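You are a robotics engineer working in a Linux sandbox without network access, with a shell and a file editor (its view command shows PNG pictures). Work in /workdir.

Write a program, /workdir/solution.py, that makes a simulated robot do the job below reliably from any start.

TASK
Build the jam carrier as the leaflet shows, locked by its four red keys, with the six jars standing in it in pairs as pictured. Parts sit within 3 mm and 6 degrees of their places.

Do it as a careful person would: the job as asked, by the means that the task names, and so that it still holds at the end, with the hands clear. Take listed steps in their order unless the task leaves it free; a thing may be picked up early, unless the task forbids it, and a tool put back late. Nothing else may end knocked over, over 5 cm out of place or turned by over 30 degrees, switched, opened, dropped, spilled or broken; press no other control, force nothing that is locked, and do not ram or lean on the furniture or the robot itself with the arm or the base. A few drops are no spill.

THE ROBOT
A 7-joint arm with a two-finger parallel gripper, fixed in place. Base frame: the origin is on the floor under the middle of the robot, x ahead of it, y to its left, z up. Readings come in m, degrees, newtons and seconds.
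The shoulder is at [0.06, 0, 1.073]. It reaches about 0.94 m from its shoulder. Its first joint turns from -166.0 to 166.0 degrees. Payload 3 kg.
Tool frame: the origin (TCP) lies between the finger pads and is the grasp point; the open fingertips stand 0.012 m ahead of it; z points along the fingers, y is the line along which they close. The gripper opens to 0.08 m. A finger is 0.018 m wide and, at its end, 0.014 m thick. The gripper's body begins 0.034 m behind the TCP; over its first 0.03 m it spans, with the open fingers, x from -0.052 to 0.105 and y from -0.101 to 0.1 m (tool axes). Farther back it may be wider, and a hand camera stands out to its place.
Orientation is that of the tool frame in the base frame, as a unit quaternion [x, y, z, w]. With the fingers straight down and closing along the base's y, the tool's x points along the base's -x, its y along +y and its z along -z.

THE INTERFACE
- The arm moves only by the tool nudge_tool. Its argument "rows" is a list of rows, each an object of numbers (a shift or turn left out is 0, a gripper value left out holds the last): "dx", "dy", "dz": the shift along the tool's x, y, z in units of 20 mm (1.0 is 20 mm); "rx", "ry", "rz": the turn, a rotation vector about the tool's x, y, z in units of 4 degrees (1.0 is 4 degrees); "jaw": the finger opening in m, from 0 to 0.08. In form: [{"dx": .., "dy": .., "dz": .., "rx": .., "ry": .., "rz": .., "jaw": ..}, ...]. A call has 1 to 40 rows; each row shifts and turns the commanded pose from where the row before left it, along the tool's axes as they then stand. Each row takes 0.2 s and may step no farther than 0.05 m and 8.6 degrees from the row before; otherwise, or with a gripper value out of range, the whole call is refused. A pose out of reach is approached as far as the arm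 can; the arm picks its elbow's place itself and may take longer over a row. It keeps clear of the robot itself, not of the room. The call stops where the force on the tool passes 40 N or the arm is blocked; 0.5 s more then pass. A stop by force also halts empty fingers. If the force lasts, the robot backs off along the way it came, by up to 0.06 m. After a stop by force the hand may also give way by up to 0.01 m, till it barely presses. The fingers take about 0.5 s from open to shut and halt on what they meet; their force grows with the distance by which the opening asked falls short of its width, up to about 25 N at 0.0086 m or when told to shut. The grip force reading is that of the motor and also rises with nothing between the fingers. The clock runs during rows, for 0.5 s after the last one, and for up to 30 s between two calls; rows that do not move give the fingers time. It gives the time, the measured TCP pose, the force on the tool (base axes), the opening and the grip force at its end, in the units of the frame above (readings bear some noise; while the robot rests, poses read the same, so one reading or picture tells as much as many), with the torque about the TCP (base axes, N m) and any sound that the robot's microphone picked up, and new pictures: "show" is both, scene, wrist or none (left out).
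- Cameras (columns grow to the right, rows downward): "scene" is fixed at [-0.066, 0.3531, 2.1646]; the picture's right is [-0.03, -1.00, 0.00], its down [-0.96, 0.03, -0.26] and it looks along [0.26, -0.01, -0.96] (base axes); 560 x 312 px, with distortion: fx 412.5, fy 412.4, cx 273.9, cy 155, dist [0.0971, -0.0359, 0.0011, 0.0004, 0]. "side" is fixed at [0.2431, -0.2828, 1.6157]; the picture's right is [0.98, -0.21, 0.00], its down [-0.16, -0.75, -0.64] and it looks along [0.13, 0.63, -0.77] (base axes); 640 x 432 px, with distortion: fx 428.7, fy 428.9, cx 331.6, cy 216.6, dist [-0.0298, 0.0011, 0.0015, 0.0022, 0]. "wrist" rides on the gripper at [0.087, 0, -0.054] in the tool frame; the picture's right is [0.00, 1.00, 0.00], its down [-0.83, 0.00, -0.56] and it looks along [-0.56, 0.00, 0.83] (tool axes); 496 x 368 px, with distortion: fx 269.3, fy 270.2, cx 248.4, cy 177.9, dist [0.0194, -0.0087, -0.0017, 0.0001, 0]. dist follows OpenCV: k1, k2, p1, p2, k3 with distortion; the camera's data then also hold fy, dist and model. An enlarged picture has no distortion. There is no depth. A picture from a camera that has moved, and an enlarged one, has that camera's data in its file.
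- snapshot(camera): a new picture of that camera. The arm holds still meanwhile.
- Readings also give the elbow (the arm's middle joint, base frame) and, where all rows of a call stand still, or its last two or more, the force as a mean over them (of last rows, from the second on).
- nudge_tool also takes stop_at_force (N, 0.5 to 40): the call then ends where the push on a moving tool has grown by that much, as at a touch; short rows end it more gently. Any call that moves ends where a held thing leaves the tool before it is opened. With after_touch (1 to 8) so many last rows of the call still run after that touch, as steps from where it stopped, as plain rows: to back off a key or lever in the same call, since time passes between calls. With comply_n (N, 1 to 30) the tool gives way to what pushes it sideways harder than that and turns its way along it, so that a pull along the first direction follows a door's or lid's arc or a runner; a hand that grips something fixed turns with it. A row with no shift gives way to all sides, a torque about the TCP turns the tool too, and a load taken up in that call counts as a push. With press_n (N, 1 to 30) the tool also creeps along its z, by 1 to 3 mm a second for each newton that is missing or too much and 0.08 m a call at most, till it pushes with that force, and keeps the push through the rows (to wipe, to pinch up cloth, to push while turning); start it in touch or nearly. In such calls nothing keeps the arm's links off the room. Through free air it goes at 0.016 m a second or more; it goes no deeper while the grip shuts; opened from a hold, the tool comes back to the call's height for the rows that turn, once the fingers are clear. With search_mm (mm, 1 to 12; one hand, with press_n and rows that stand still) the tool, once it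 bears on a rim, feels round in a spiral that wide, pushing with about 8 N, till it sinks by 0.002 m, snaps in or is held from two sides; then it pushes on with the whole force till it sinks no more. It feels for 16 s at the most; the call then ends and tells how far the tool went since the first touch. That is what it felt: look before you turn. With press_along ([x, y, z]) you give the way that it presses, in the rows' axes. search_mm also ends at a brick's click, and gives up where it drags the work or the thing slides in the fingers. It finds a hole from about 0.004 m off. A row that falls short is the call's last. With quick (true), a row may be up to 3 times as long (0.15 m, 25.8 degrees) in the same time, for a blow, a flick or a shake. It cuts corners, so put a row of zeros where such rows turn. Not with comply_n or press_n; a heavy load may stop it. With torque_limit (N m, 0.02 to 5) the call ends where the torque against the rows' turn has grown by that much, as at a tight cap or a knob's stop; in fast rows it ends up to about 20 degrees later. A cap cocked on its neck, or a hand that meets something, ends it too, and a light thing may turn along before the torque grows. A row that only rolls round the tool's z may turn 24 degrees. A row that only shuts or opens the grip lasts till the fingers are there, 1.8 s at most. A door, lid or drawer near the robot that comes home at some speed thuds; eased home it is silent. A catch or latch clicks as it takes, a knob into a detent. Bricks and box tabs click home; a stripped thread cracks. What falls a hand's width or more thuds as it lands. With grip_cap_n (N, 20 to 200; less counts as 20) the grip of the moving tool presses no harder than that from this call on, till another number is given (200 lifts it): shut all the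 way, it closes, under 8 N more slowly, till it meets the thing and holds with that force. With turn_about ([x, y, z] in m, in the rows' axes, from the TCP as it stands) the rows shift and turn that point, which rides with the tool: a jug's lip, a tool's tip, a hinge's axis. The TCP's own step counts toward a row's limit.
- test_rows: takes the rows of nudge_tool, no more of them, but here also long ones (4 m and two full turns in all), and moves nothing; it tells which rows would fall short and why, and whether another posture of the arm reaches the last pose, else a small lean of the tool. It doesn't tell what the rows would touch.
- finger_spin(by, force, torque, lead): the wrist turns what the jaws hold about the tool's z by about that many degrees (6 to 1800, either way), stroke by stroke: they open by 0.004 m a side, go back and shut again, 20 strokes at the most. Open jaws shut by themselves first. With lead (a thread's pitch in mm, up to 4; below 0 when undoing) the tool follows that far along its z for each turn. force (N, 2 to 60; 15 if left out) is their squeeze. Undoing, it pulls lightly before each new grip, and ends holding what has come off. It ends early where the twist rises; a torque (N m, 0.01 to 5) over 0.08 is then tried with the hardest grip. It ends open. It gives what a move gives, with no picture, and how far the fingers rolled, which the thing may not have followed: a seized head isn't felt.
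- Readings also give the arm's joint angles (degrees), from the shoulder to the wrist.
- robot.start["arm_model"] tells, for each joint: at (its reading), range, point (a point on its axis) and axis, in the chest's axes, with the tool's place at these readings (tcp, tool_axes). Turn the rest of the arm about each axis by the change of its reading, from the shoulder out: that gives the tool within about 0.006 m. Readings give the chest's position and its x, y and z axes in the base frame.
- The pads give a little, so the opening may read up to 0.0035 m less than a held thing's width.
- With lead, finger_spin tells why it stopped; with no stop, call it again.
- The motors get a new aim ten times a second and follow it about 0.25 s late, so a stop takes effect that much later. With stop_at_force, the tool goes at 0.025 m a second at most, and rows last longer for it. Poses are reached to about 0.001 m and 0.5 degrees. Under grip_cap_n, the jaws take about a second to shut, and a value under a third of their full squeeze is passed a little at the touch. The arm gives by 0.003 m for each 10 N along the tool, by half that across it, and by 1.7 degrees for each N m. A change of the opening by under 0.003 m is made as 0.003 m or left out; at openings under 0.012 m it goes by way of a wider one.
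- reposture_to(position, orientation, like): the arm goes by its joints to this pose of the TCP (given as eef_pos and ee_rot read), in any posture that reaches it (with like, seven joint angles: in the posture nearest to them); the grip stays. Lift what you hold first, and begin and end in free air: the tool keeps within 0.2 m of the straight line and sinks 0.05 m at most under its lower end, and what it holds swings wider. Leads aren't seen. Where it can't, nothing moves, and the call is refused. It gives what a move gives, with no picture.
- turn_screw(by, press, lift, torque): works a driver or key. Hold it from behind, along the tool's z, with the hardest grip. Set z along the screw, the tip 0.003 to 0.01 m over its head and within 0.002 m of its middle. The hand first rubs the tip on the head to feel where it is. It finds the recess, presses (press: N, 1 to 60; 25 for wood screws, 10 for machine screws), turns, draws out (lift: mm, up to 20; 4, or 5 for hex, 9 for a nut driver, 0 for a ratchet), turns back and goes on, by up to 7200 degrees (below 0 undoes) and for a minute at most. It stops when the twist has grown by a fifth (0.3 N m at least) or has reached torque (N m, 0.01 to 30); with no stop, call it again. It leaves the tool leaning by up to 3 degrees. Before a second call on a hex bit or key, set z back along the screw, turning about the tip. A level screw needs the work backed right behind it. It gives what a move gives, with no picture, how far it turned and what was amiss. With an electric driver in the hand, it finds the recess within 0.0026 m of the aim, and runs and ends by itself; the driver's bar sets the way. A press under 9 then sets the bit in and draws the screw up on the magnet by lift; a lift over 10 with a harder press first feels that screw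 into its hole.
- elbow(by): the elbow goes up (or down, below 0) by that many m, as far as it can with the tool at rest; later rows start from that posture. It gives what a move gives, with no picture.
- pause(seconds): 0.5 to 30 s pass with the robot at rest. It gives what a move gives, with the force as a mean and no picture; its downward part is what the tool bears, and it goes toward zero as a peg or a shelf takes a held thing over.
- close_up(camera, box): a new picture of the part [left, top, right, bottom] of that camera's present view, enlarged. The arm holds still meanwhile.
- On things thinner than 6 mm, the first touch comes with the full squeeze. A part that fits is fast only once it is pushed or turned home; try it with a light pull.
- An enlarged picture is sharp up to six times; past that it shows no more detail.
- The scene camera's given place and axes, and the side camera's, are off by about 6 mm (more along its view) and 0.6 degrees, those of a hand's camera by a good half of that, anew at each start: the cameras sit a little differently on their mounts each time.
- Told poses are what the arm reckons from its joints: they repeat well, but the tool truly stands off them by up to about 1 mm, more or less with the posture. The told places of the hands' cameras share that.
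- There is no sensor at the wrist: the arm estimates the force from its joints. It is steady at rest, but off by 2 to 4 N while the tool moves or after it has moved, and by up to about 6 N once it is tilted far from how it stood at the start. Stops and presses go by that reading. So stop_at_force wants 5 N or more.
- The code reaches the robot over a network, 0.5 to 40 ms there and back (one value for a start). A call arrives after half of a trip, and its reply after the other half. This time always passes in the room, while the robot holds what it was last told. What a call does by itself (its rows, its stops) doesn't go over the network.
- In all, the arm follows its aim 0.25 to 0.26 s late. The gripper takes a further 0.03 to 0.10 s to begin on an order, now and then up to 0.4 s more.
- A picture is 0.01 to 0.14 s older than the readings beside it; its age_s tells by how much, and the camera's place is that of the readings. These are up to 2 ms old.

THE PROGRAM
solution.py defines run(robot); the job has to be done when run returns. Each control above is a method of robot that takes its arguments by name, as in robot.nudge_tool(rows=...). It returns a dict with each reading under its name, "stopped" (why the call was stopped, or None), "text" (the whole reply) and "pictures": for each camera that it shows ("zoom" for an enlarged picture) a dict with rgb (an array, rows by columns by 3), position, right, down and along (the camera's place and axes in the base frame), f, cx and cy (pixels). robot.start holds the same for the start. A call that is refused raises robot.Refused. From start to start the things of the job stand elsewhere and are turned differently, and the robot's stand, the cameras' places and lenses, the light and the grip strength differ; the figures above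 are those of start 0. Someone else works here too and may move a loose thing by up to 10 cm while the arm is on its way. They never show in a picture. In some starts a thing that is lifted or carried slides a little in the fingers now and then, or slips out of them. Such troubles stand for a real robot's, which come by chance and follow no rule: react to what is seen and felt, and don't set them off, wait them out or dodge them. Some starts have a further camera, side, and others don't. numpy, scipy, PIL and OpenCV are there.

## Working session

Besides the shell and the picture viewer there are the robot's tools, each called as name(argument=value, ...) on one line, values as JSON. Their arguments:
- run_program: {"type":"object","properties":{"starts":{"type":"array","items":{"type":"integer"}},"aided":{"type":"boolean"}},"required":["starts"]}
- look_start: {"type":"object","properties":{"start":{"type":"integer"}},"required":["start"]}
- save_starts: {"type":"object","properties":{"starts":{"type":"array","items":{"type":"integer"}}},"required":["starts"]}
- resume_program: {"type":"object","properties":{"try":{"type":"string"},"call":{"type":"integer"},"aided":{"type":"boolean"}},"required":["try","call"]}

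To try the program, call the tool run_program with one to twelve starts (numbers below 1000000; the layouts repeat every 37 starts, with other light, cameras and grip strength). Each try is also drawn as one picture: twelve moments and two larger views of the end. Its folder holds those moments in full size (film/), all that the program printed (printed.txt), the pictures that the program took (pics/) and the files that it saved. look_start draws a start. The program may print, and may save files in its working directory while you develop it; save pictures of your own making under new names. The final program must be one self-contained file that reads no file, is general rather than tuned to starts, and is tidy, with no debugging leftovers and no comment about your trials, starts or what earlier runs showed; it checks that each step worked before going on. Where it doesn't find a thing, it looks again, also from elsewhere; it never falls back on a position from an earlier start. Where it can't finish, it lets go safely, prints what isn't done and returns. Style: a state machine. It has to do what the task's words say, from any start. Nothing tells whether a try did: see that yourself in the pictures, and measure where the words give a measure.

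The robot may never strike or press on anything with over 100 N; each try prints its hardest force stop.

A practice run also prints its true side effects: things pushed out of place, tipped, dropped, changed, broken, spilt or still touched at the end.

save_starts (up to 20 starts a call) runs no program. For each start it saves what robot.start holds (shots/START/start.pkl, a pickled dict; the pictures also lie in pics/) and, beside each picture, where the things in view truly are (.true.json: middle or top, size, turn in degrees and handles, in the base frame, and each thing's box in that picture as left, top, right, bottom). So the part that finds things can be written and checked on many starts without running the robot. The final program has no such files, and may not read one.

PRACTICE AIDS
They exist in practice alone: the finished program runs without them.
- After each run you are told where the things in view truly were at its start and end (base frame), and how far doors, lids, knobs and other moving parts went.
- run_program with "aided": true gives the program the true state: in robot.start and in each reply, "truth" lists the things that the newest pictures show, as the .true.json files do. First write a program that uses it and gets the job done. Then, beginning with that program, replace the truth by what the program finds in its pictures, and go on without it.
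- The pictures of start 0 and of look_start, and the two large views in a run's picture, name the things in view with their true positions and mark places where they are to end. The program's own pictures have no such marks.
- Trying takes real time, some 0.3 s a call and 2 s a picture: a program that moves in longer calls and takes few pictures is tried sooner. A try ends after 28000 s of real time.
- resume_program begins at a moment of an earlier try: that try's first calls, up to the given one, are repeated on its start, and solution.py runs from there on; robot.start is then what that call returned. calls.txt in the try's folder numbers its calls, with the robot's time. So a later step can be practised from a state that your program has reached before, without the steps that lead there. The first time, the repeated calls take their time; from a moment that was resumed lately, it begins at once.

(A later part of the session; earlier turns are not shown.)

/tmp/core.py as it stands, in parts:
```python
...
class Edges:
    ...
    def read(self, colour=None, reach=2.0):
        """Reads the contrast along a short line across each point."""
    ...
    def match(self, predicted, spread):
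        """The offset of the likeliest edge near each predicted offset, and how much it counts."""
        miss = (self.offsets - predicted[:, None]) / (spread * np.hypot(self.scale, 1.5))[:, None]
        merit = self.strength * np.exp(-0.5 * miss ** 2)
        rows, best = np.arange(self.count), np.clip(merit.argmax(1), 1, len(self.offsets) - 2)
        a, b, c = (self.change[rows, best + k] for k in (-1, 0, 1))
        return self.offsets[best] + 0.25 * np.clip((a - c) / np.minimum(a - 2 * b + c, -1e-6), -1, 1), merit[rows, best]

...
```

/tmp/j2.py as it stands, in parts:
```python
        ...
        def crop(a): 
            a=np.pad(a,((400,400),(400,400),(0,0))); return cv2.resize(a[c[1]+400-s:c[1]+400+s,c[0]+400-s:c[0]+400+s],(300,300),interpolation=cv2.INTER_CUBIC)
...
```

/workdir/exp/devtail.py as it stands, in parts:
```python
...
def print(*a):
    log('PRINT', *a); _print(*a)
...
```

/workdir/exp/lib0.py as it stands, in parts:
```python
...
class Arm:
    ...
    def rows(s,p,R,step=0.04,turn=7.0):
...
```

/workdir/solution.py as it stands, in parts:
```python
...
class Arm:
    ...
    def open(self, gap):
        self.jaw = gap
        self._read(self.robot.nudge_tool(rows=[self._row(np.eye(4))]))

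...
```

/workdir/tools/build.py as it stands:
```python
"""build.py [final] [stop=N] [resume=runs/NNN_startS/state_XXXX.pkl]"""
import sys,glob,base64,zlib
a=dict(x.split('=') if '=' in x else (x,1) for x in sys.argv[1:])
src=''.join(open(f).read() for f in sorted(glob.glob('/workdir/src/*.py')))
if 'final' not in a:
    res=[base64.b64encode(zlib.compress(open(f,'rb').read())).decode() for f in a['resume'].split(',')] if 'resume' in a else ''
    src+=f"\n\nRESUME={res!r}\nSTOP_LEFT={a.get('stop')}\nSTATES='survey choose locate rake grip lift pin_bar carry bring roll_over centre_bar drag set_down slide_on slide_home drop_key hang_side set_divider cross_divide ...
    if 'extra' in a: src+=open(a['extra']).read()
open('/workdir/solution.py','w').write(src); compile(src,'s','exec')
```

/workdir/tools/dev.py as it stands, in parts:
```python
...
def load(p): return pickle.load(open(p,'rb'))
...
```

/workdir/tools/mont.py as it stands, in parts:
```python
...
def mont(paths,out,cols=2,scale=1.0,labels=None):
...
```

```bash
cd /workdir && sed -n 300,455p runs/035_start30/calls.txt | awk '{printf "%s:%s:%s ", $1,$2,substr($4,1,5)}'; echo; ls runs/035_start30/pics | grep png | tail -95 | tr '\n' ' '; echo; cat runs/035_start30/pics/516_wrist.json | head -c 900; echo; cat tools/mont.py
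```

```text
300:423.3:close 301:425.6:nudge 302:425.6:snaps 303:425.7:snaps 304:427.0:nudge 305:427.0:snaps 306:427.9:nudge 307:429.4:nudge 308:430.3:nudge 309:432.4:nudge 310:432.4:snaps 311:433.6:nudge 312:435.9:nudge 313:437.0:nudge 314:437.0:snaps 315:438.3:nudge 316:438.3:snaps 317:439.5:nudge 318:439.5:snaps 319:440.8:nudge 320:444.7:nudge 321:446.6:nudge 322:446.6:snaps 323:448.1:nudge 324:449.4:nudge 325:449.4:snaps 326:450.3:nudge 327:454.5:nudge 328:455.6:nudge 329:455.6:snaps 330:458.4:nudge 331:458.4:snaps 332:461.7:nudge 333:461.7:close 334:464.1:nudge 335:464.1:snaps 336:464.1:snaps 337:465.5:nudge 338:465.5:snaps 339:466.4:nudge 340:468.1:nudge 341:469.0:nudge 342:470.9:nudge 343:470.9:snaps 344:472.1:nudge 345:473.8:nudge 346:474.7:nudge 347:476.2:nudge 348:477.5:nudge 349:479.6:nudge 350:480.8:nudge 351:480.8:snaps 352:483.6:nudge 353:483.6:snaps 354:502.1:nudge 355:502.1:close 356:504.9:nudge 357:504.9:close 358:524.0:nudge 359:524.0:snaps 360:526.7:nudge 361:526.7:snaps 362:529.8:nudge 363:529.8:close 364:532.1:nudge 365:532.1:snaps 366:532.1:snaps 367:533.5:nudge 368:533.5:snaps 369:534.6:nudge 370:536.1:nudge 371:537.0:nudge 372:538.9:nudge 373:538.9:snaps 374:540.0:nudge 375:544.5:nudge 376:545.6:nudge 377:545.6:snaps 378:546.9:nudge 379:546.9:snaps 380:548.1:nudge 381:548.1:snaps 382:549.4:nudge 383:554.3:nudge 384:556.2:nudge 385:556.2:snaps 386:557.3:nudge 387:558.6:nudge 388:558.6:snaps 389:559.5:nudge 390:561.5:nudge 391:562.6:nudge 392:562.6:snaps 393:565.4:nudge 394:565.4:snaps 395:569.2:nudge 396:569.2:close 397:571.6:nudge 398:571.6:snaps 399:571.6:close 400:573.0:nudge 401:573.0:snaps 402:573.9:nudge 403:575.6:nudge 404:576.5:nudge 405:578.6:nudge 406:578.6:snaps 407:579.8:nudge 408:582.1:nudge 409:584.0:nudge 410:584.0:snaps 411:586.1:nudge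 412:586.1:snaps 413:587.4:nudge 414:591.1:nudge 415:591.8:nudge 416:591.9:snaps 417:593.5:nudge 418:594.8:nudge 419:596.5:nudge 420:600.6:nudge 421:600.6:snaps 422:603.7:nudge 423:603.7:snaps 424:603.9:snaps 425:607.1:nudge 426:609.0:nudge 427:609.0:snaps 428:611.2:nudge 429:611.2:snaps 430:612.5:nudge 431:617.4:nudge 432:618.1:nudge 433:618.1:snaps 434:619.8:nudge 435:621.1:nudge 436:622.8:nudge 437:627.0:nudge 438:627.0:snaps 439:630.0:nudge 440:630.0:snaps 441:630.3:snaps 442:633.6:nudge 443:635.1:nudge 444:635.1:snaps 445:637.1:nudge 446:637.1:snaps 447:638.5:nudge 448:644.8:nudge 449:645.5:nudge 450:645.5:snaps 451:647.2:nudge 452:648.5:nudge 453:650.3:nudge 454:653.8:nudge 455:654.7:nudge 
332_wrist.png 334_zoom.png 336_wrist.png 337_wrist.png 339_wrist.png 344_wrist.png 348_wrist.png 350_wrist.png 352_wrist.png 357_wrist.png 360_wrist.png 364_wrist.png 366_wrist.png 368_zoom.png 370_wrist.png 371_wrist.png 373_wrist.png 379_wrist.png 387_wrist.png 389_wrist.png 392_zoom.png 394_zoom.png 396_wrist.png 398_wrist.png 401_zoom.png 403_wrist.png 404_wrist.png 406_wrist.png 411_wrist.png 415_wrist.png 417_wrist.png 419_wrist.png 423_wrist.png 427_wrist.png 431_wrist.png 433_wrist.png 435_zoom.png 437_wrist.png 438_zoom.png 440_wrist.png 445_wrist.png 449_wrist.png 451_wrist.png 456_wrist.png 461_wrist.png 463_wrist.png 464_wrist.png 467_wrist.png 469_wrist.png 473_wrist.png 479_wrist.png 481_wrist.png 482_wrist.png 485_wrist.png 487_wrist.png 491_wrist.png 498_wrist.png 501_wrist.png 506_wrist.png 510_wrist.png 514_zoom.png 516_wrist.png 517_zoom.png 519_wrist.png 525_wrist.png 529_wrist.png 531_wrist.png 535_wrist.png 543_wrist.png 546_wrist.png 547_wrist.png 551_wrist.png 553_wrist.png 557_wrist.png 562_wrist.png 564_wrist.png 565_wrist.png 568_wrist.png 570_wrist.png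 574_wrist.png 582_wrist.png 584_wrist.png 589_wrist.png 601_wrist.png 604_wrist.png 605_wrist.png 609_wrist.png 611_wrist.png 616_wrist.png 623_wrist.png 625_wrist.png 631_wrist.png 637_wrist.png 639_wrist.png 644_wrist.png 
{"position": [0.1551, 0.5578, 0.9409], "right": [-0.7954, -0.6061, 0.0012], "down": [-0.5031, 0.6615, 0.5561], "along": [-0.3379, 0.4418, -0.8311], "f": 269.3, "cx": 248.4, "cy": 177.9, "fy": 270.2, "dist": [0.0194, -0.0087, -0.0017, 0.0001, 0], "model": "radial", "age_s": 0.04}
import sys
from PIL import Image, ImageDraw
def mont(paths,out,cols=2,scale=1.0,labels=None):
    ims=[Image.open(n).convert('RGB') if isinstance(n,str) else Image.fromarray(n) for n in paths]
    if scale!=1: ims=[i.resize((int(i.width*scale),int(i.height*scale)),Image.LANCZOS) for i in ims]
    w=max(i.width for i in ims);h=max(i.height for i in ims)
    M=Image.new('RGB',(w*cols,h*((len(ims)+cols-1)//cols)))
    d=ImageDraw.Draw(M)
    for k,i in enumerate(ims):
        M.paste(i,((k%cols)*w,(k//cols)*h))
        lab=labels[k] if labels else (paths[k][-28:] if isinstance(paths[k],str) else str(k))
        d.text(((k%cols)*w+3,(k//cols)*h+3),lab,fill=(255,255,0))
    M.save(out)
if __name__=='__main__':
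    mont(sys.argv[4:],sys.argv[1],int(sys.argv[2]),float(sys.argv[3]))
```

```bash
cd /workdir/runs/035_start30/pics && L=$(ls *.png | awk -F_ '$1>=437 && $1<=519'); python /workdir/tools/mont.py /workdir/pics/m.png 5 0.72 $L; echo $L
```

```text
437_wrist.png 438_zoom.png 440_wrist.png 445_wrist.png 449_wrist.png 451_wrist.png 456_wrist.png 461_wrist.png 463_wrist.png 464_wrist.png 467_wrist.png 469_wrist.png 473_wrist.png 479_wrist.png 481_wrist.png 482_wrist.png 485_wrist.png 487_wrist.png 491_wrist.png 498_wrist.png 501_wrist.png 506_wrist.png 510_wrist.png 514_zoom.png 516_wrist.png 517_zoom.png 519_wrist.png
```

View /workdir/pics/m.png

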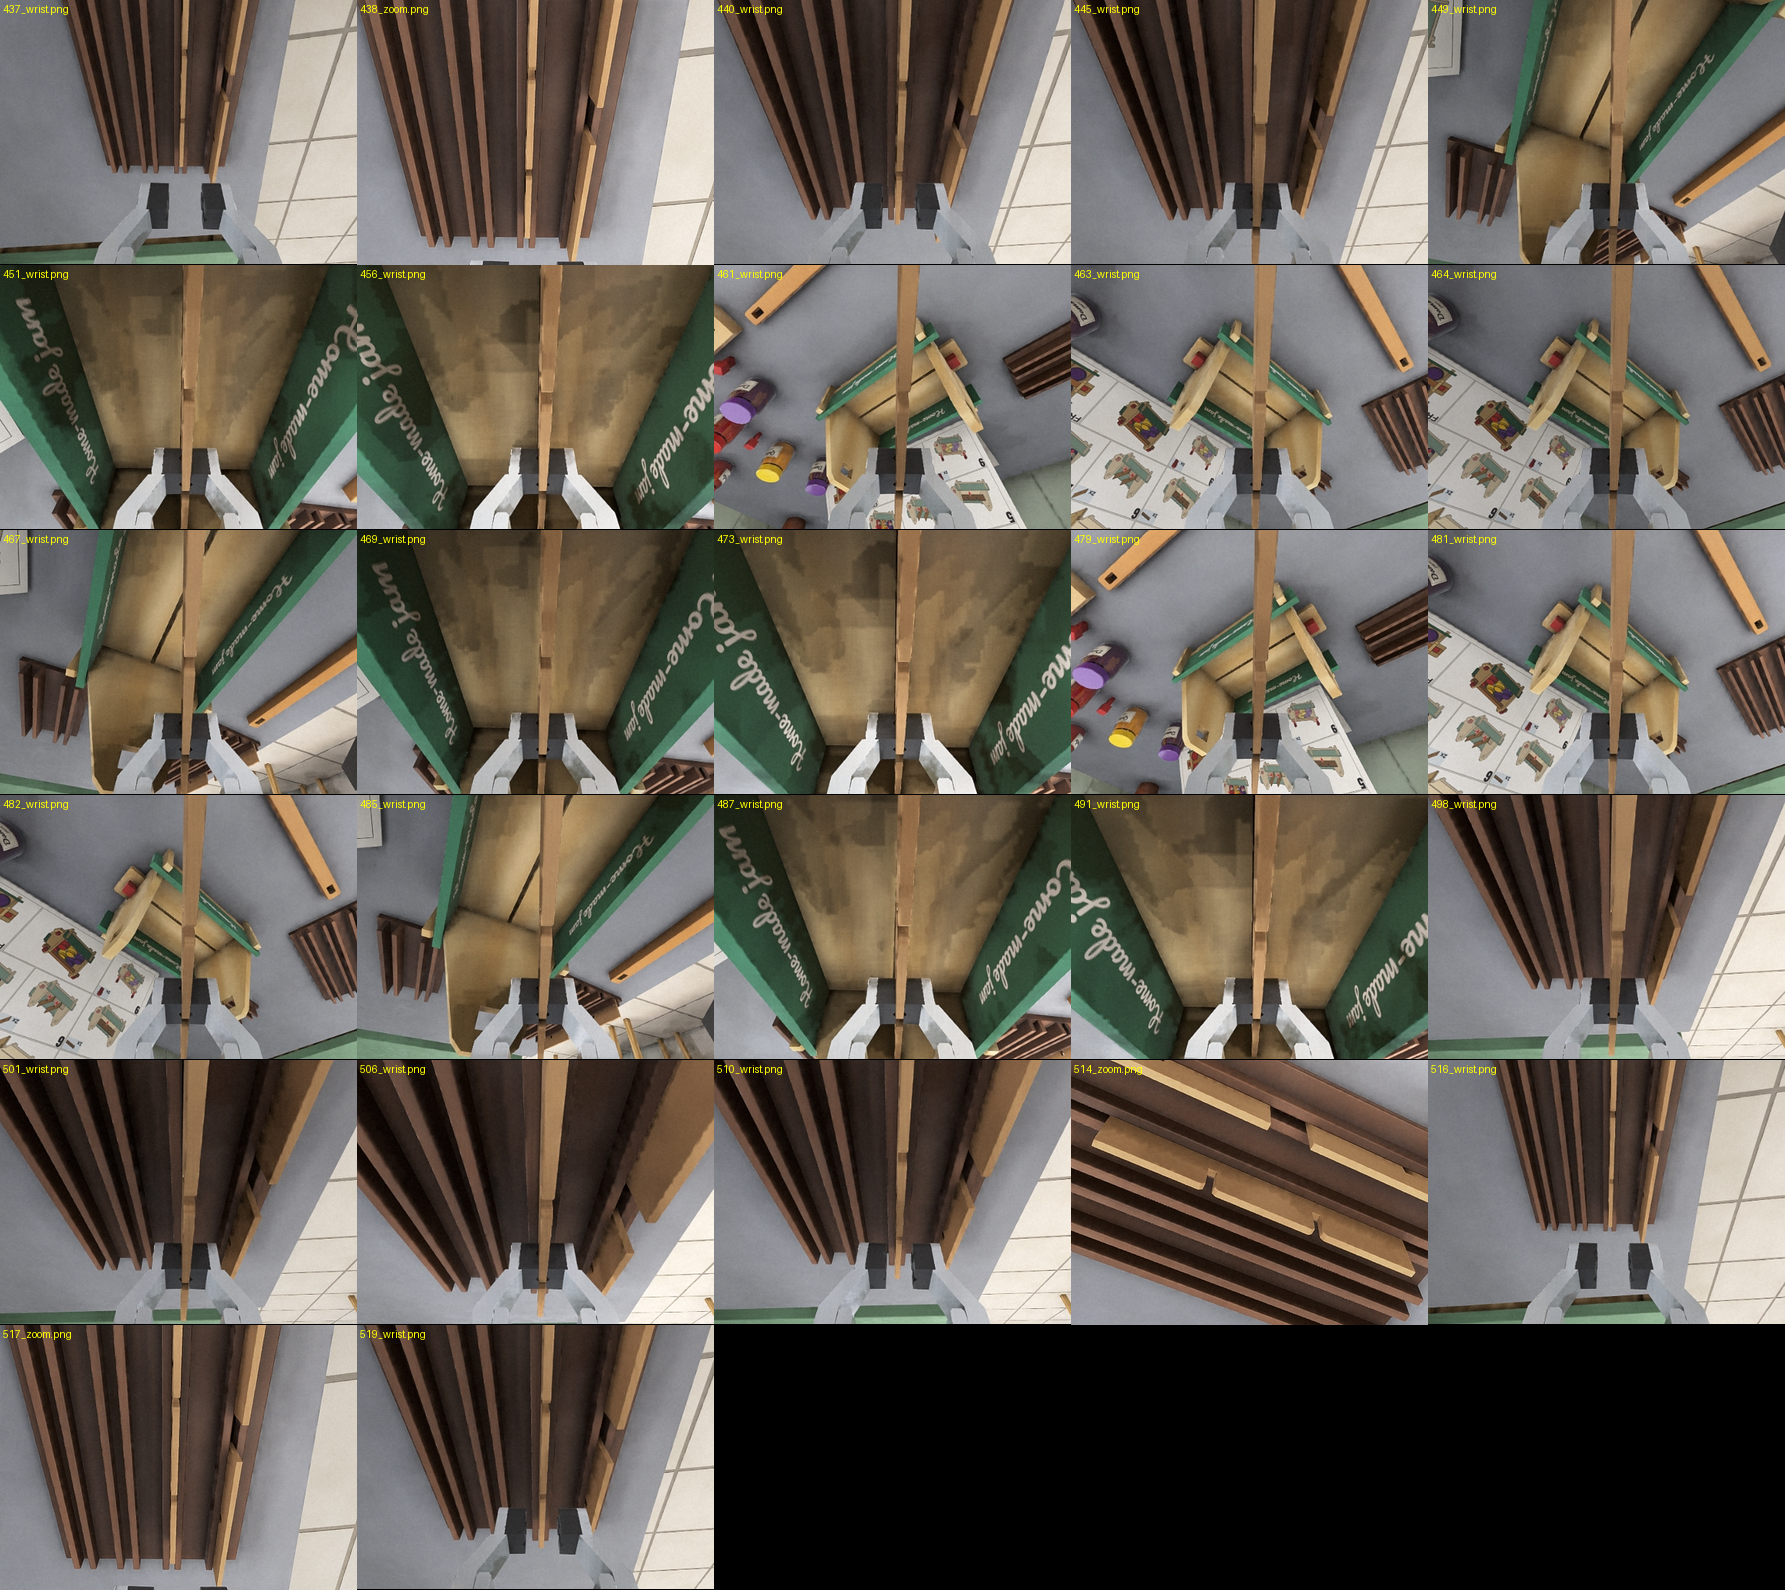

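```bash
cd /workdir && python - <<'E'
import sys; sys.path.insert(0,'tools')
from mont import mont
from PIL import Image
import numpy as np
ns=[451,456,469,473,487,491,529,535,551,553,557,574]
import glob
ims=[];labs=[]
for n in ns:
    f=glob.glob(f'runs/035_start30/pics/{n}_*.png')[0]
    ims.append(np.array(Image.open(f).convert('RGB').crop((208,0,298,368)).resize((270,1104),Image.LANCZOS))); labs.append(str(n))
mont(ims[:7],'pics/m.png',7,1,labs[:7])
E
cp solution.py /tmp/final_035.py; python tools/build.py stop=10 && python -c "import runpy; runpy.run_path('solution.py')" && echo built
```

```text
built
```

View /workdir/pics/m.png

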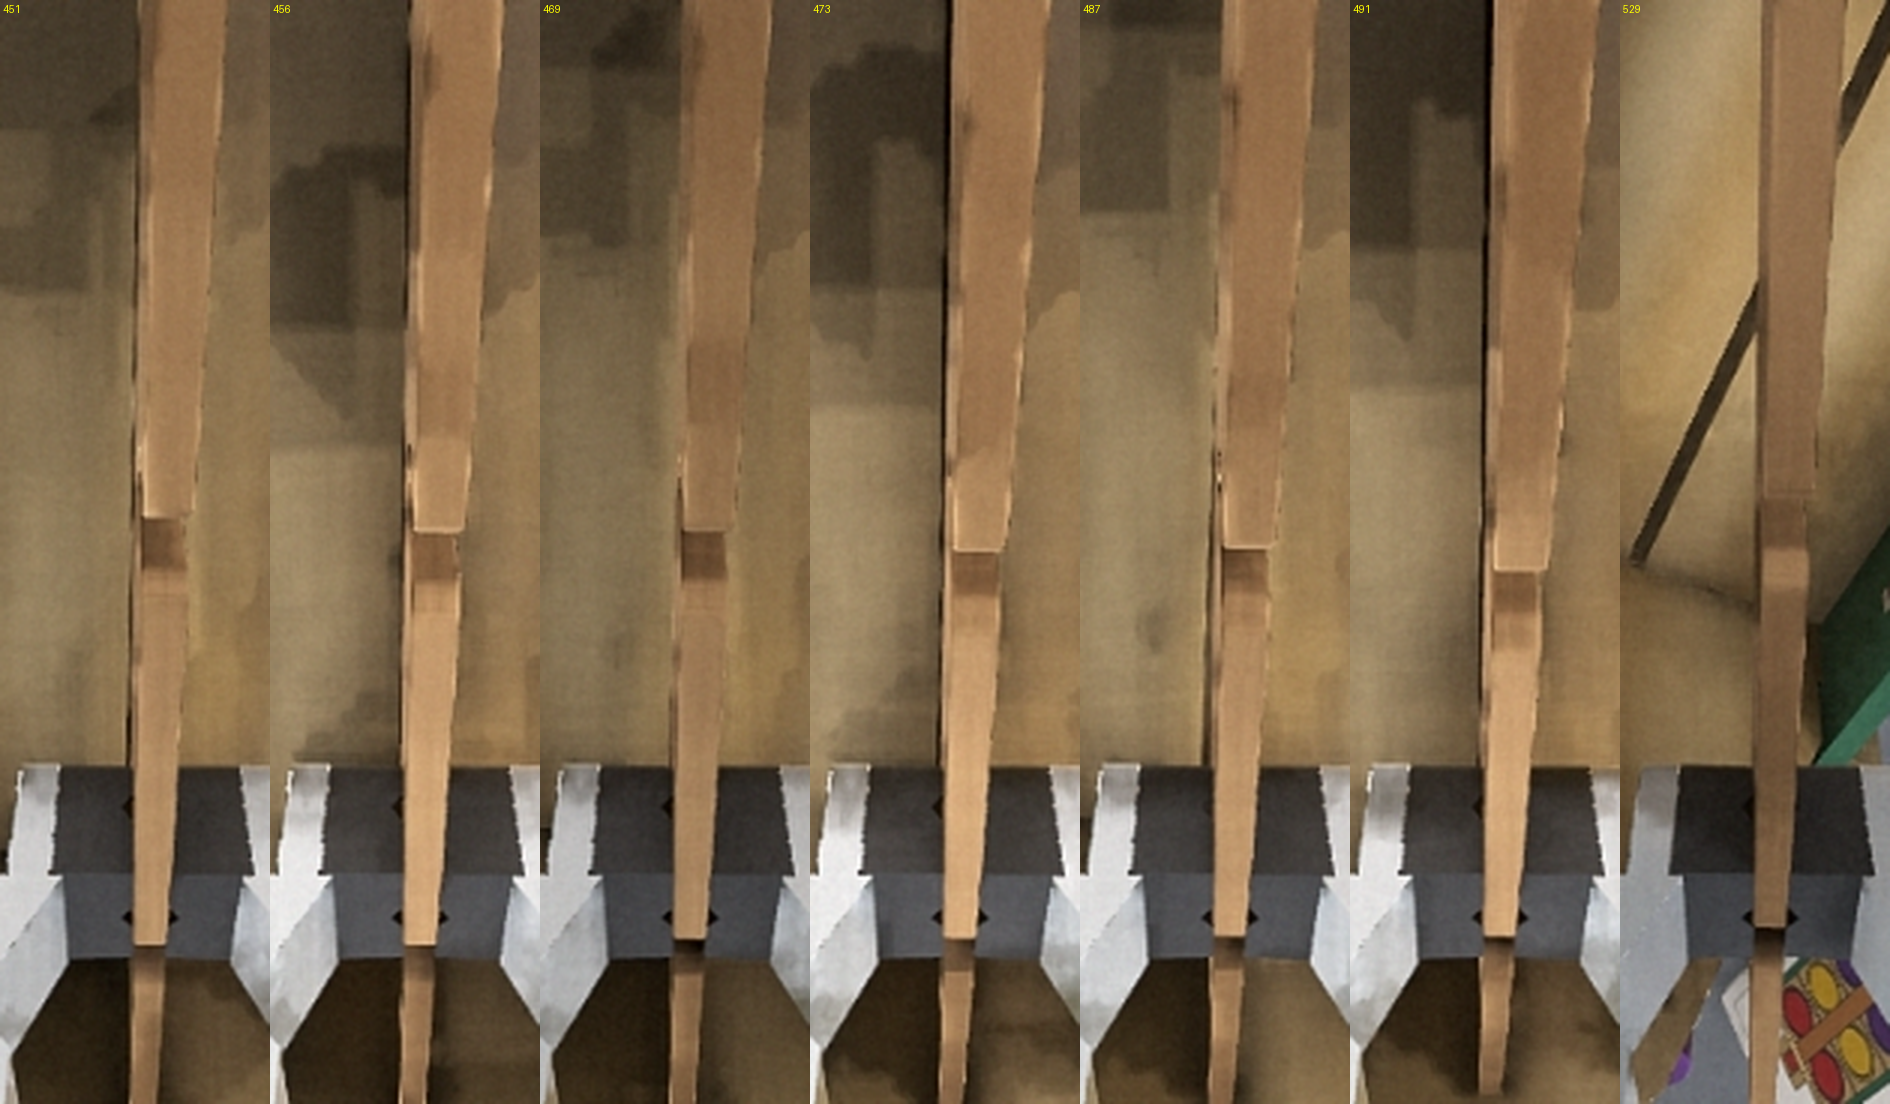

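run_program(starts=[30])

```text
start 30: the program ran to its end; ended at 550 s after 410 calls; force stops 0; side effects: none; picture: runs/036_start30/film.png
truly, at the start (base frame, m): carrier floor middle [0.459, 0.46, 0.752], turned 129.0 degrees; carrier end middle [0.357, 0.759, 0.827], turned -43.0 degrees; carrier side middle [0.151, 0.625, 0.771], turned -53.0 degrees; short divider middle [0.044, 0.634, 0.766], turned -53.0 degrees; carrier end middle [0.391, 0.795, 0.827], turned -43.0 degrees; carrier side middle [0.183, 0.649, 0.771], turned -53.0 degrees; short divider middle [0.129, 0.52, 0.766], turned -53.0 degrees; long divider middle [0.119, 0.601, 0.769], turned -53.0 degrees; handle bar middle [0.326, 0.382, 0.748], turned 134.0 degrees; wooden key middle [0.495, 0.238, 0.759], turned 172.0 degrees; wooden key middle [0.674, 0.246, 0.759], turned 136.0 degrees; wooden key middle [0.552, 0.186, 0.748], turned 130.0 degrees; wooden key middle [0.728, 0.036, 0.759], turned -108.0 degrees; damson jam jar middle [0.746, 0.391, 0.777], turned -56.0 degrees; damson jam jar middle [0.545, 0.276, 0.777], turned -57.0 degrees; quince jam jar middle [0.711, 0.297, 0.777], turned -57.0 degrees
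truly, at the end (base frame, m): carrier floor middle [0.493, 0.526, 0.752], turned 140.0 degrees; carrier end middle [0.565, 0.464, 0.819], turned 50.0 degrees; carrier side middle [0.451, 0.477, 0.787], turned -40.0 degrees; short divider middle [0.044, 0.634, 0.766], turned -53.0 degrees; carrier end middle [0.42, 0.588, 0.819], turned -130.0 degrees; carrier side middle [0.534, 0.575, 0.787], turned 140.0 degrees; short divider middle [0.13, 0.521, 0.766], turned -53.0 degrees; long divider middle [0.493, 0.525, 0.779], turned -40.0 degrees; handle bar middle [0.326, 0.382, 0.748], turned 134.0 degrees; wooden key middle [0.495, 0.238, 0.759], turned 172.0 degrees; wooden key middle [0.674, 0.246, 0.759], turned 136.0 degrees; wooden key middle [0.576, 0.455, 0.763], turned 140.0 degrees; wooden key middle [0.41, 0.597, 0.763], turned 140.0 degrees; damson jam jar middle [0.746, 0.391, 0.777], turned -56.0 degrees; damson jam jar middle [0.545, 0.276, 0.777], turned -57.0 degrees; quince jam jar middle [0.711, 0.297, 0.777], turned -57.0 degrees
steps left 10 troubles 1
```

```bash
cd /workdir; grep -n "TROUBLE" runs/036_start30/log.txt | cut -c1-200; awk '/== locate long/{f=1} f' runs/036_start30/log.txt | cut -c1-210 | head -60; diff <(awk '{print $1,$4}' runs/035_start30/calls.txt) <(awk '{print $1,$4}' runs/036_start30/calls.txt) | head -8; ls runs/036_start30/state*
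```

```text
311:TROUBLE the long divider does not go in call 384 pic 120
== locate long divider call 362 t 485.0 cpu 105 mb 322 q [40. 29. 6. 92. -4. 60. -42.]
fit sight LONG [113, 115] six [-0.8 -0.5 -0.2 -0.1 0. 0.] sup 0.94 n 274
fit sight LONG [113, 115] six [-0.9 -0.5 -0.2 -0. 0.1 0.] sup 0.87 n 258
fit sight LONG [113, 115, 116] six [0.1 -0.1 -0. -0.2 -0.1 0.1] sup 0.92 n 382
fit sight LONG [113, 115, 116] six [-0.1 -0.1 -0.1 -0.1 -0.1 0.] sup 0.86 n 350
== grip long divider call 370 t 493.5 cpu 106 mb 322 q [67. 37. 19. 110. -19. 36. -29.]
move grip True err [0.3 -0.3 0.3] ang 0.37 F [-0.6 -0.2 1.7] gap 18.1
closed 4.0 F [0.5 0.2 2.2]
== lift long divider call 372 t 496.1 cpu 106 mb 322 q [68. 40. 18. 109. -20. 34. -28.]
move lift True err [0.4 0.2 -0.2] ang 0.31 F [-0.2 -1. -0.5] gap 4.0 part-seat [343.3 180.8 24.3 0.1 -0.2 -12.9]
== carry long divider call 373 t 498.2 cpu 106 mb 322 q [67. 36. 20. 110. -19. 37. -29.]
fit see_held LONG [117] six [0.9 -0.3 -1.5 -0.3 1.5 -0.4] sup 0.94 n 165
== bring long divider call 374 t 498.2 cpu 106 mb 322 q [67. 36. 20. 110. -19. 37. -29.]
== set_divider long divider call 377 t 503.7 cpu 106 mb 322 q [30. 36. 24. 98. -16. 50. -102.]
fit see_held LONG [118] six [-0.4 0.1 0.5 0.3 -0.3 0.1] sup 0.79 n 162
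fit see_carrier group [118] six [0.3 -0.1 0.8 -0. 0. -0.1] sup 0.71 n 344
fit see_held LONG [119] six [-0.5 0. 0.3 0. -0.1 -0.] sup 0.69 n 162
fit see_carrier group [119] six [1.6 -0.3 1.4 -0.1 0. -0.1] sup 0.81 n 147
move go True err [0.2 -0.4 0.2] ang 0.10 F [-0.3 -0.7 0.5] gap 4.0 part-seat [0.3 -0.5 7.1 -0. -0.1 0.]
move go True err [0. -0.2 0.7] ang 0.10 F [0.1 -0.6 -0.4] gap 4.0 part-seat [0. -0.2 2.2 0. 0.1 -0.1]
move push True err [-0. -0.3 1.1] ang 0.53 F [0.9 -0. 3.4] gap 4.0 part-seat [-0.4 -0.2 1.3 -0. 0.5 -0.1]
fit see_held LONG [120] six [0.7 -0.1 -0.4 -0. 0.7 -0.2] sup 0.88 n 103
fit see_carrier group [120] six [-0.2 -0.3 1.3 -0.1 -0. 0.] sup 0.85 n 70
expect 4.2 of 4.0 [-1.3 -0.1 2.1 -0. 1.2 0.1]
TROUBLE the long divider does not go in call 384 pic 120
== recover long divider call 384 t 511.4 cpu 107 mb 322 q [39. 46. 15. 95. -15. 41. -79.]
move back_off True err [0.3 -0.2 -0.6] ang 0.19 F [0.3 -0.5 0.7] gap 4.0 part-seat [-0.9 -0.3 26.5 0.1 1.1 0.2]
fit see_carrier group [121, 122] six [1.1 -0.7 0.4 -0.2 0.2 -0.1] sup 0.73 n 723
== carry long divider call 391 t 523.3 cpu 108 mb 322 q [33. 15. 12. 112. -4. 54. -44.]
fit see_held LONG [123] six [0.6 -0.1 0.1 -0.3 0.8 0.1] sup 0.81 n 163
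== bring long divider call 392 t 523.3 cpu 108 mb 322 q [33. 15. 12. 112. -4. 54. -44.]
== set_divider long divider call 394 t 528.5 cpu 108 mb 322 q [32. 35. 22. 98. -13. 50. -104.]
fit see_held LONG [124] six [-1. 0.1 0.7 0.2 -0.4 0.1] sup 0.79 n 163
fit see_carrier group [124] six [0.5 -0.2 1. -0.2 0. 0.1] sup 0.72 n 322
fit see_held LONG [125] six [-0.3 0.2 0.3 0.4 0.1 -0.1] sup 0.64 n 164
fit see_held LONG [125] six [-1. 0.2 0.6 0.4 -0.4 -0.1] sup 0.64 n 162
fit see_held LONG [125] six [-1. 0.2 0.7 0.4 -0.4 -0.1] sup 0.63 n 162
fit see_carrier group [125] six [2.7 0.5 1.3 -0.2 0. -0.2] sup 0.79 n 151
move go True err [-0. 0.1 0.7] ang 0.58 F [0.5 -0.6 1.7] gap 3.5 part-seat [-0.3 -0.1 7.9 -0.2 0.5 0.2]
move go True err [-0.7 -0.9 1.5] ang 0.79 F [-0.1 -0.7 4.6] gap 3.5 part-seat [-1.2 -1. 3.4 -0. 0.8 -0.]
move push True err [-0.5 -0.7 2.5] ang 0.79 F [1. -0.3 5.3] gap 3.5 part-seat [-0.9 -0.8 2.9 -0. 0.8 0.1]
fit see_held LONG [126] six [-0.6 0.1 0.5 -0.1 0. 0.] sup 0.83 n 98
fit see_carrier group [126] six [0.7 -1.3 1.5 -0.2 0.1 -0.2] sup 0.77 n 105
expect 3.6 of 4.0 [-1. 0.6 2.2 0. 0.8 0.3]
== release long divider call 401 t 537.7 cpu 109 mb 322 q [39. 46. 15. 94. -14. 42. -80.]
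== verify long divider call 405 t 541.5 cpu 109 mb 322 q [36. 36. 18. 95. -11. 51. -81.]
fit see_carrier group [128, 129, 127] six [1.3 0.1 1.3 -0.1 0.1 0.1] sup 0.81 n 569
fit measure LONG [128, 129, 127] six [-0.5 -0. -0.1 -0.2 -0.2 0.] sup 0.81 n 195
RESULT long divider True [-0.5 -0. -0.1 -0.2 -0.2 0.] sup 0.81 n 195
dev stop
23c23
< 23 reposture_to
---
> 23 nudge_tool
35,39c35,39
< 35 nudge_tool
< 36 snapshot
< 37 close_up
runs/036_start30/state_0033.pkl
runs/036_start30/state_0052.pkl
runs/036_start30/state_0070.pkl
runs/036_start30/state_0108.pkl
runs/036_start30/state_0132.pkl
runs/036_start30/state_0167.pkl
runs/036_start30/state_0198.pkl
runs/036_start30/state_0222.pkl
runs/036_start30/state_0254.pkl
runs/036_start30/state_0296.pkl
runs/036_start30/state_0329.pkl
runs/036_start30/state_0362.pkl
runs/036_start30/state_0410.pkl
runs/036_start30/state_end.pkl
```

```bash
cd /workdir && grep -n "def place_carrier" -A10 src/d_world.py; cat > /tmp/zs.py <<'E'
import glob,re,pickle,numpy as np,collections
np.set_printoptions(precision=1,suppress=True,linewidth=200)
EX=collections.defaultdict(list); rows=[]
for d in sorted(glob.glob('runs/02[6-9]_*')+glob.glob('runs/03[0-3]_*')+glob.glob('runs/036_*')):
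    try: L=open(d+'/log.txt').read().split('\n'); st=pickle.load(open(sorted(glob.glob(d+'/state_0*'))[0],'rb'))
    except Exception: continue
    Zs=collections.defaultdict(list); state=''; k=0; ex=[]
    for l in L:
        if l.startswith('=='): state=l.split()[1]; k=0
        m=re.match(r'fit see_carrier group \[(.*?)\] six \[(.*?)\] sup (\S+)',l)
        if m and float(m[3])>0.5: Zs[state].append(float(m[2].split()[2]))
        m=re.match(r'expect (\S+) of (\S+) \[(.*?)\]',l)
        if m:
            EX[state,float(m[2])].append(float(m[1]))
            if state=='set_divider': ex.append((float(m[1]),float(m[3].split()[2]),float(m[3].split()[4])))
    if len(Zs['hang_side'])<2: continue
    f=lambda s: np.mean(Zs[s]) if Zs[s] else np.nan
    rows.append([st['table']-740]+[f(s) for s in ('verify','slide_home','drop_key','hang_side','set_divider','stand_jar')])
    print(d[5:],np.array(rows[-1]),ex)
R=np.array(rows); print('table err mean/sd',R[:,0].mean().round(2),R[:,0].std().round(2))
for k in range(1,7): print(k,'mean %.2f sd %.2f'%(np.nanmean(R[:,0]+R[:,k]),np.nanstd(R[:,0]+R[:,k])))
for k,v in EX.items(): print(k,len(v),np.percentile(v,[50,90,97,100]),'over',sum(x>k[1] for x in v))
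E
python /tmp/zs.py
```

```text
186:    def place_carrier(self, T):
187-        for thing in self.built():
188-            thing.pose = T @ thing.seat
189-
190-    def inside(self, points, beyond=0.0):
191-        """How far each point is within the outline of the things as first found, widened on the sides away from the robot."""
192-        normals, offsets = self.outline[:, :2], self.outline[:, 2]
193-        return -(points[..., :2] @ normals.T + offsets - beyond * (offsets < 0)).max(-1)
194-
195-
196-def calibrate(pictures, floor):
028_start0 [-0.9  0.6  0.3  1.3  0.5  0.5  1.4] [(1.9, 1.0, 0.4)]
028_start12 [ 0.1 -0.2 -0.6  0.1 -0.1 -0.4  0.3] [(1.2, 0.4, -0.2)]
028_start13 [-1.3  0.5  0.1  1.4  0.9  1.8  1.4] [(1.7, 0.4, 0.6)]
028_start17 [-0.8  1.   0.8  1.3  1.   1.4  2.1] [(1.2, 0.1, -0.0)]
028_start3 [-0.   0.3 -0.   0.5  0.1 -0.2  0.9] [(1.3, 0.5, 0.5)]
028_start6 [-0.   0.2  0.   0.5  0.2  0.5  0.8] [(0.7, -0.1, 0.0)]
028_start9 [-0.5 -0.2 -0.4  0.5 -0.3 -0.2  0.1] [(1.6, 0.9, 0.2)]
029_start38 [ 0.3 -0.7 -1.   0.  -0.8 -0.5 -0.3] [(1.6, -0.3, 0.7)]
029_start39 [-1.2  0.5  0.1  0.7  0.4  0.6  0.9] [(2.7, 2.0, -0.4)]
029_start42 [ 0.2  0.1 -0.5  0.5 -0.1 -0.   0.7] [(0.6, -0.3, -0.1)]
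029_start44 [-0.3  0.4 -0.3  0.5  0.2  0.3  0.5] [(1.6, 0.5, 0.1)]
029_start45 [-0.4  0.1  0.1  0.8  0.3  0.4  0.5] [(0.9, -0.0, 0.2)]
029_start47 [-0.3 -0.1 -0.3  0.6  0.2  nan  nan] []
030_start41 [ 0.2  0.  -0.3  0.6  0.2  0.1  0.6] [(3.2, 1.5, 0.9)]
030_start47 [ 0.   0.  -0.5  0.2 -0.1  0.3  0.7] [(1.1, 0.8, -0.1)]
030_start48 [-0.4  0.5 -0.2  0.9  0.4  0.6  1. ] [(1.0, -0.3, 0.1)]
030_start49 [-0.4  0.5  0.   1.   0.3  1.   1.1] [(2.1, 1.5, 0.3)]
030_start50 [ 0.   0.3 -0.5  0.4  0.3  0.4  0.8] [(2.0, 1.2, 0.4)]
030_start53 [ 0.1  0.1 -0.2  0.4  0.   0.1  0.4] [(4.3, 2.9, 0.9), (1.2, 0.6, -0.2)]
030_start55 [ 0.3 -0.5 -0.8 -0.4 -0.1 -0.6 -0.4] [(2.3, 0.8, 0.9)]
031_start20 [-0.2  0.4  0.2  0.7  0.6  0.9  1. ] [(1.5, -0.3, 0.2)]
031_start21 [-0.1  0.1 -0.2  0.7  0.2  0.1  0.6] [(0.7, 0.4, 0.0)]
031_start22 [-0.6  0.3  0.1  0.8  0.2  0.6  1.2] [(1.8, 1.1, 0.3)]
031_start23 [-0.4 -0.  -0.5  0.7  0.1  0.3  0.7] [(1.3, 0.5, -0.2)]
031_start24 [-0.   0.3 -0.3  0.4  0.1  0.5  0.9] [(2.4, -0.1, 0.5)]
031_start25 [ 0.1  0.  -0.5  0.4  0.1  0.2  0.9] [(0.9, 0.2, 0.2)]
031_start26 [-0.8  0.7 -0.   1.   0.5  1.   0.9] [(1.7, 0.7, 0.6)]
032_start57 [-1.2 -0.2 -0.5  0.5 -0.4  0.4  0.2] [(3.0, 2.0, -0.5)]
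032_start58 [-0.1 -0.1 -0.1  0.3  0.3  0.2  1.1] [(1.4, -0.4, 0.2)]
032_start59 [-0.3  0.5 -0.   0.9  0.6  1.   1.5] [(0.7, 0.4, 0.1)]
032_start61 [-0.3  0.3 -0.2  0.5  0.3  0.6  1. ] [(1.5, -0.0, 0.2)]
032_start63 [ 0.1  0.3 -0.2  0.5  0.3  0.9  0.9] [(1.3, -0.3, 0.2)]
033_start39 [-1.9  1.   1.   1.5  1.3  1.   nan] [(3.4, 1.9, -0.7)]
033_start46 [-0.1  0.1 -0.1  0.9  0.4  0.6  nan] [(0.9, 0.0, 0.3)]
033_start51 [-0.   0.1 -0.1  0.7  0.6  0.7  nan] [(0.8, 0.0, 0.3)]
033_start54 [-0.   0.1 -0.2  0.5  0.1  0.8  nan] [(1.7, 1.2, -0.3)]
033_start56 [-0.9  0.7  0.5  1.2  0.9  1.2  nan] [(0.6, 0.4, 0.0)]
036_start30 [0.7 0.7 0.4 1.5 1.5 1.2 nan] [(4.2, 2.1, 1.2), (3.6, 2.2, 0.8)]
table err mean/sd -0.31 0.52
1 mean -0.09 sd 0.46
2 mean -0.45 sd 0.44
3 mean 0.36 sd 0.45
4 mean -0.02 sd 0.55
5 mean 0.18 sd 0.53
6 mean 0.50 sd 0.50
('slot_in', 6.0) 15 [1.2 3.5 6.2 7.5] over 1
('cross_divider', 4.0) 74 [1.3 2.3 3.8 8.7] over 1
('slide_home', 6.0) 86 [ 1.6  3.   3.9 13.5] over 1
('slide_home', 3.5) 85 [ 1.   1.8  2.2 16.2] over 1
('drop_key', 3.0) 76 [0.8 1.3 1.5 1.5] over 0
('hang_side', 4.0) 80 [ 1.2  2.5 21.3 21.7] over 6
('set_divider', 4.0) 39 [1.5 3.2 4.1 4.3] over 2
('stand_jar', 4.0) 166 [0.8 1.2 1.5 2.3] over 0
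('thread_bar', 5.0) 27 [2.1 3.2 3.8 4.1] over 0
('thread_bar', 4.0) 27 [ 1.6  2.4  6.4 20.5] over 1
('pin_bar', 3.0) 52 [1.  1.6 1.7 1.9] over 0
('pin_bar', 2.5) 52 [0.9 1.5 1.6 2.2] over 0
('stand_jar', 5.0) 132 [0.9 1.3 1.7 2.1] over 0
```

```bash
cd /workdir && cat tools/dev.py | head -50; grep -n "def picture" -A22 src/c_arm.py; grep -n "class Picture" -A24 src/b_vision.py; grep -n "LONG_DIVIDER" -B1 -A3 src/d_world.py | head -30; cat runs/035_start30/pics/456_wrist.json
```

```text
import glob,pickle,sys,os,time
import numpy as np
_src=''.join(open(f).read() for f in sorted(glob.glob('/workdir/src/*.py')))
import os as _os; _t='/tmp/core_%d.tmp'%_os.getpid(); open(_t,'w').write(_src); _os.replace(_t,'/tmp/core.py')
sys.path.insert(0,'/tmp'); sys.path.insert(0,'/workdir/tools')
from core import *
import core
from mont import mont
np.set_printoptions(precision=2,suppress=True,linewidth=200)
STARTS=[1,2,3,4,5,6,8,11,13,16,17,19]
def load(p): return pickle.load(open(p,'rb'))
def campose(d):
    return pose(Rotation.from_matrix(np.c_[d['right'],d['down'],d['along']]).as_matrix(),np.array(d['position'])*1000)
def toolpose(d): return pose(d['R'],np.array(d['eef'])*1000)
def overlay(pic,bodies,scale=2,others=(),col=(0,255,255)):
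    im=cv2.resize(np.clip(pic.rgb,0,255).astype(np.uint8),None,fx=scale,fy=scale,interpolation=cv2.INTER_CUBIC)
    for shape,T in bodies:
        e=Edges(pic,shape,T,[o for o in others if o[1] is not T],spacing=3.0)
        for p,o in zip(e.pixels,e.outline):
            cv2.circle(im,tuple(((p+0.5)*scale*16-8).astype(int)),10,col if o else (255,0,255),-1,cv2.LINE_AA,4)
    return im
def truthpose(t,z0):
    return shift(t['centre'][0]*1000,t['centre'][1]*1000,z0)@spin(Z,t['yaw'])
_a=np.radians(34.22); NOM=pose(np.array([[0,1,0],[-np.cos(_a),0,-np.sin(_a)],[-np.sin(_a),0,np.cos(_a)]]).T,(86.7,0,-53.8))
def mounts(): return load('/workdir/exp/mounts.pkl')
def pic7(s,n):
    d=load(f'/workdir/runs/007_start{s}/{n}.pkl'); return Picture(d,toolpose(d),mounts()[s],fingers(toolpose(d),80),GREY[s])
def truth7(s,name,z0=740):
    return [truthpose(t,z0) for t in load(f'/workdir/runs/007_start{s}/truth.pkl') if t['name']==name]
def rectify(p,T,ur,vr,s=4,grid=10):
    u=np.arange(ur[0]*s,ur[1]*s)/s; v=np.arange(vr[1]*s,vr[0]*s,-1)/s
    P=apply(T,np.stack(np.broadcast_arrays(u[None,:],v[:,None],0.),-1))
    px=p.project(P); im=np.clip(sample(p.rgb,px)*p.shows(px,0)[...,None],0,255).astype(np.uint8).copy()
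    if grid:
        for a in np.arange(np.ceil(ur[0]/grid)*grid,ur[1],grid):
            for b in np.arange(np.ceil(vr[0]/grid)*grid,vr[1],grid):
                cv2.circle(im,(int((a-ur[0])*s),int((vr[1]-b)*s)),2 if a%(5*grid)==0 and b%(5*grid)==0 else 0,(255,0,0) if a==0 or b==0 else (0,255,255),-1)
    return im
GREY={1:(-.05,.08),2:(.02,-.04),3:(.03,-.01),4:(0,.06),5:(-.01,.03),6:(-.02,.04),8:(-.06,.06),11:(-.02,0),13:(.01,-.04),16:(-.03,.03),17:(-.02,.03),19:(.05,-.02)}
def world7(s):
    """world from the offline recognition of runs/007"""
    w=load('/workdir/exp/W.pkl')[s]; world=World(740)
    for n,k in (('floor',CARRIER_FLOOR),('srack',RACK_OF_SIDES),('ends',RACK_OF_ENDS),('purple',JARS[0]),('yellow',JARS[1]),('red',JARS[2]),('block',KEY_BLOCK),('bar',HANDLE_BAR),('leaf',STANDING_LEAFLET),('key',RED_KEY)):
        for T in w.get(n,[]): world.add(k,T)
    world.outline=ConvexHull(np.vstack([t.corners[:,:2] for t in world.things])).equations
    return world
COL={'floor':(230,200,120),'rack of the sides':(120,70,40),'rack of the ends':(170,110,60),'tomato jar':(220,40,40),'quince jar':(230,220,40),'damson jar':(150,60,200),'key block':(200,170,120),'bar':(255,140,30),'leaflet':(230,230,230),'key':(255,0,0)}
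def plot(world,extra=(),paths=()):
    a=heading(world.of(STANDING_LEAFLET)[0].pose[:3,3]-(60,0,0)); V=spin(Z,90-a)@shift(-60,0,0)
    im=np.full((350,500,3),60,np.uint8); k=0.4
268:    def picture(self, points=None, most=5.0):
269-        """A picture from the hand camera, enlarged as far as it still shows these points."""
270-        whole = self.robot.start['pictures']['wrist']
271-        size = np.array(whole['rgb'].shape[1::-1])
272-        data = None
273-        if points is not None:
274-            seen = apply(inv(self.tool @ self.mount), points)
275-            pixels = np.clip(seen[:, :2] / seen[:, 2:].clip(1) * whole['f'] + (whole['cx'], whole['cy']), 0, size)
276-            share = max(np.max((np.ptp(pixels, axis=0) + 16) / size), 1 / most)
277-            if share < 0.8:
278-                corner = np.clip((pixels.min(0) + pixels.max(0) - share * size) / 2, 0, size - share * size)
279-                window = np.r_[corner, corner + share * size].tolist()
280-                data = self.robot.close_up(camera='wrist', box=window)['pictures']['zoom']
281-        if data is None:
282-            data = self.robot.snapshot(camera='wrist')['pictures']['wrist']
283-        return Picture(data, self.tool, self.mount, fingers(self.tool, self.gap), self.grey)
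16:class Picture:
17-    """A picture without distortion, with the camera's pose and the hand's parts that are in front."""
18-
19-    def __init__(self, data, tool, mount, in_front=(), grey=(0, 0)):
20-        rgb = np.ascontiguousarray(data['rgb'])
21-        self.f = np.array([data['f'], data.get('fy', data['f'])], float)
22-        self.c = np.array([data['cx'], data['cy']], float)
23-        self.size = np.array(rgb.shape[1::-1])
24-        if np.any(data.get('dist', 0)):
25-            K = np.array([[self.f[0], 0, self.c[0]], [0, self.f[1], self.c[1]], [0, 0, 1]])
26-            maps = cv2.initUndistortRectifyMap(K, np.array(data['dist'], float), None, K, rgb.shape[1::-1], cv2.CV_32F)
27-            rgb = cv2.remap(rgb, *maps, cv2.INTER_CUBIC, borderMode=cv2.BORDER_REPLICATE)
28-        self.rgb = cv2.GaussianBlur(rgb.astype(np.float32), (0, 0), 0.6)
29-        self.tool, self.camera = tool, tool @ mount
30-        self.in_front, self.grey = list(in_front), grey
31-        self.maps = {}
32-
33-    def project(self, points):
34-        v = (points - self.camera[:3, 3]) @ self.camera[:3, :3]
35-        return v[..., :2] / np.maximum(v[..., 2:], 1.0) * self.f + self.c
36-
37-    def shows(self, pixels, border=2):
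38-        return ((pixels > border) & (pixels < self.size - 1 - border)).all(-1)
39-
40-    def ray(self, pixels):
86-                                                for x in (-33, -10, 15) for lean in (0, 15, -15)])
87:LONG_DIVIDER = plate('long divider', LONG, 'wood', 1, [(abs(x - 22) / 4, grasp(x, 35)) for x in (20, 22, 24)])
88-SHORT_DIVIDER = plate('short divider', SHORT, 'wood', 2, [(0, grasp(x, 39, lean)) for x in (35, 38, 41) for lean in (38, 42, 46, 50)])
89-HANDLE_BAR = Kind('bar', BAR, 'wood', 1, BAR_GRASPS, BAR_REGRIPS, [ON_FACE], span=(55, 105), double=ROLLED)
90-HANDLE_BAR.turns += [turn @ resting(BAR, ON_HEAD) for turn in BOTH_WAYS]
--
99-RACKED = {RACK_OF_ENDS: [(CARRIER_END, 0, -25), (CARRIER_END, 0, 25)],
100:          RACK_OF_SIDES: [(CARRIER_SIDE, 0, 20), (CARRIER_SIDE, 0, 60), (LONG_DIVIDER, 0, -20),
101-                          (SHORT_DIVIDER, -71, -60), (SHORT_DIVIDER, 71, -60)]}
102:PLATES = (CARRIER_SIDE, LONG_DIVIDER, SHORT_DIVIDER)
103-SLOTS = [Slot(RACK_OF_ENDS, -25, 11), Slot(RACK_OF_ENDS, 25, 11), Slot(RACK_OF_SIDES, 60, 9), Slot(RACK_OF_SIDES, 20, 9),
104-         Slot(RACK_OF_SIDES, -20, 5), Slot(RACK_OF_SIDES, -60, 5)]
105-
{"position": [0.5452, 0.4774, 0.8461], "right": [-0.6589, -0.7521, -0.0083], "down": [-0.6105, 0.5284, 0.5899], "along": [-0.4394, 0.3938, -0.8074], "f": 269.3, "cx": 248.4, "cy": 177.9, "fy": 270.2, "dist": [0.0194, -0.0087, -0.0017, 0.0001, 0], "model": "radial", "age_s": 0.042}
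```

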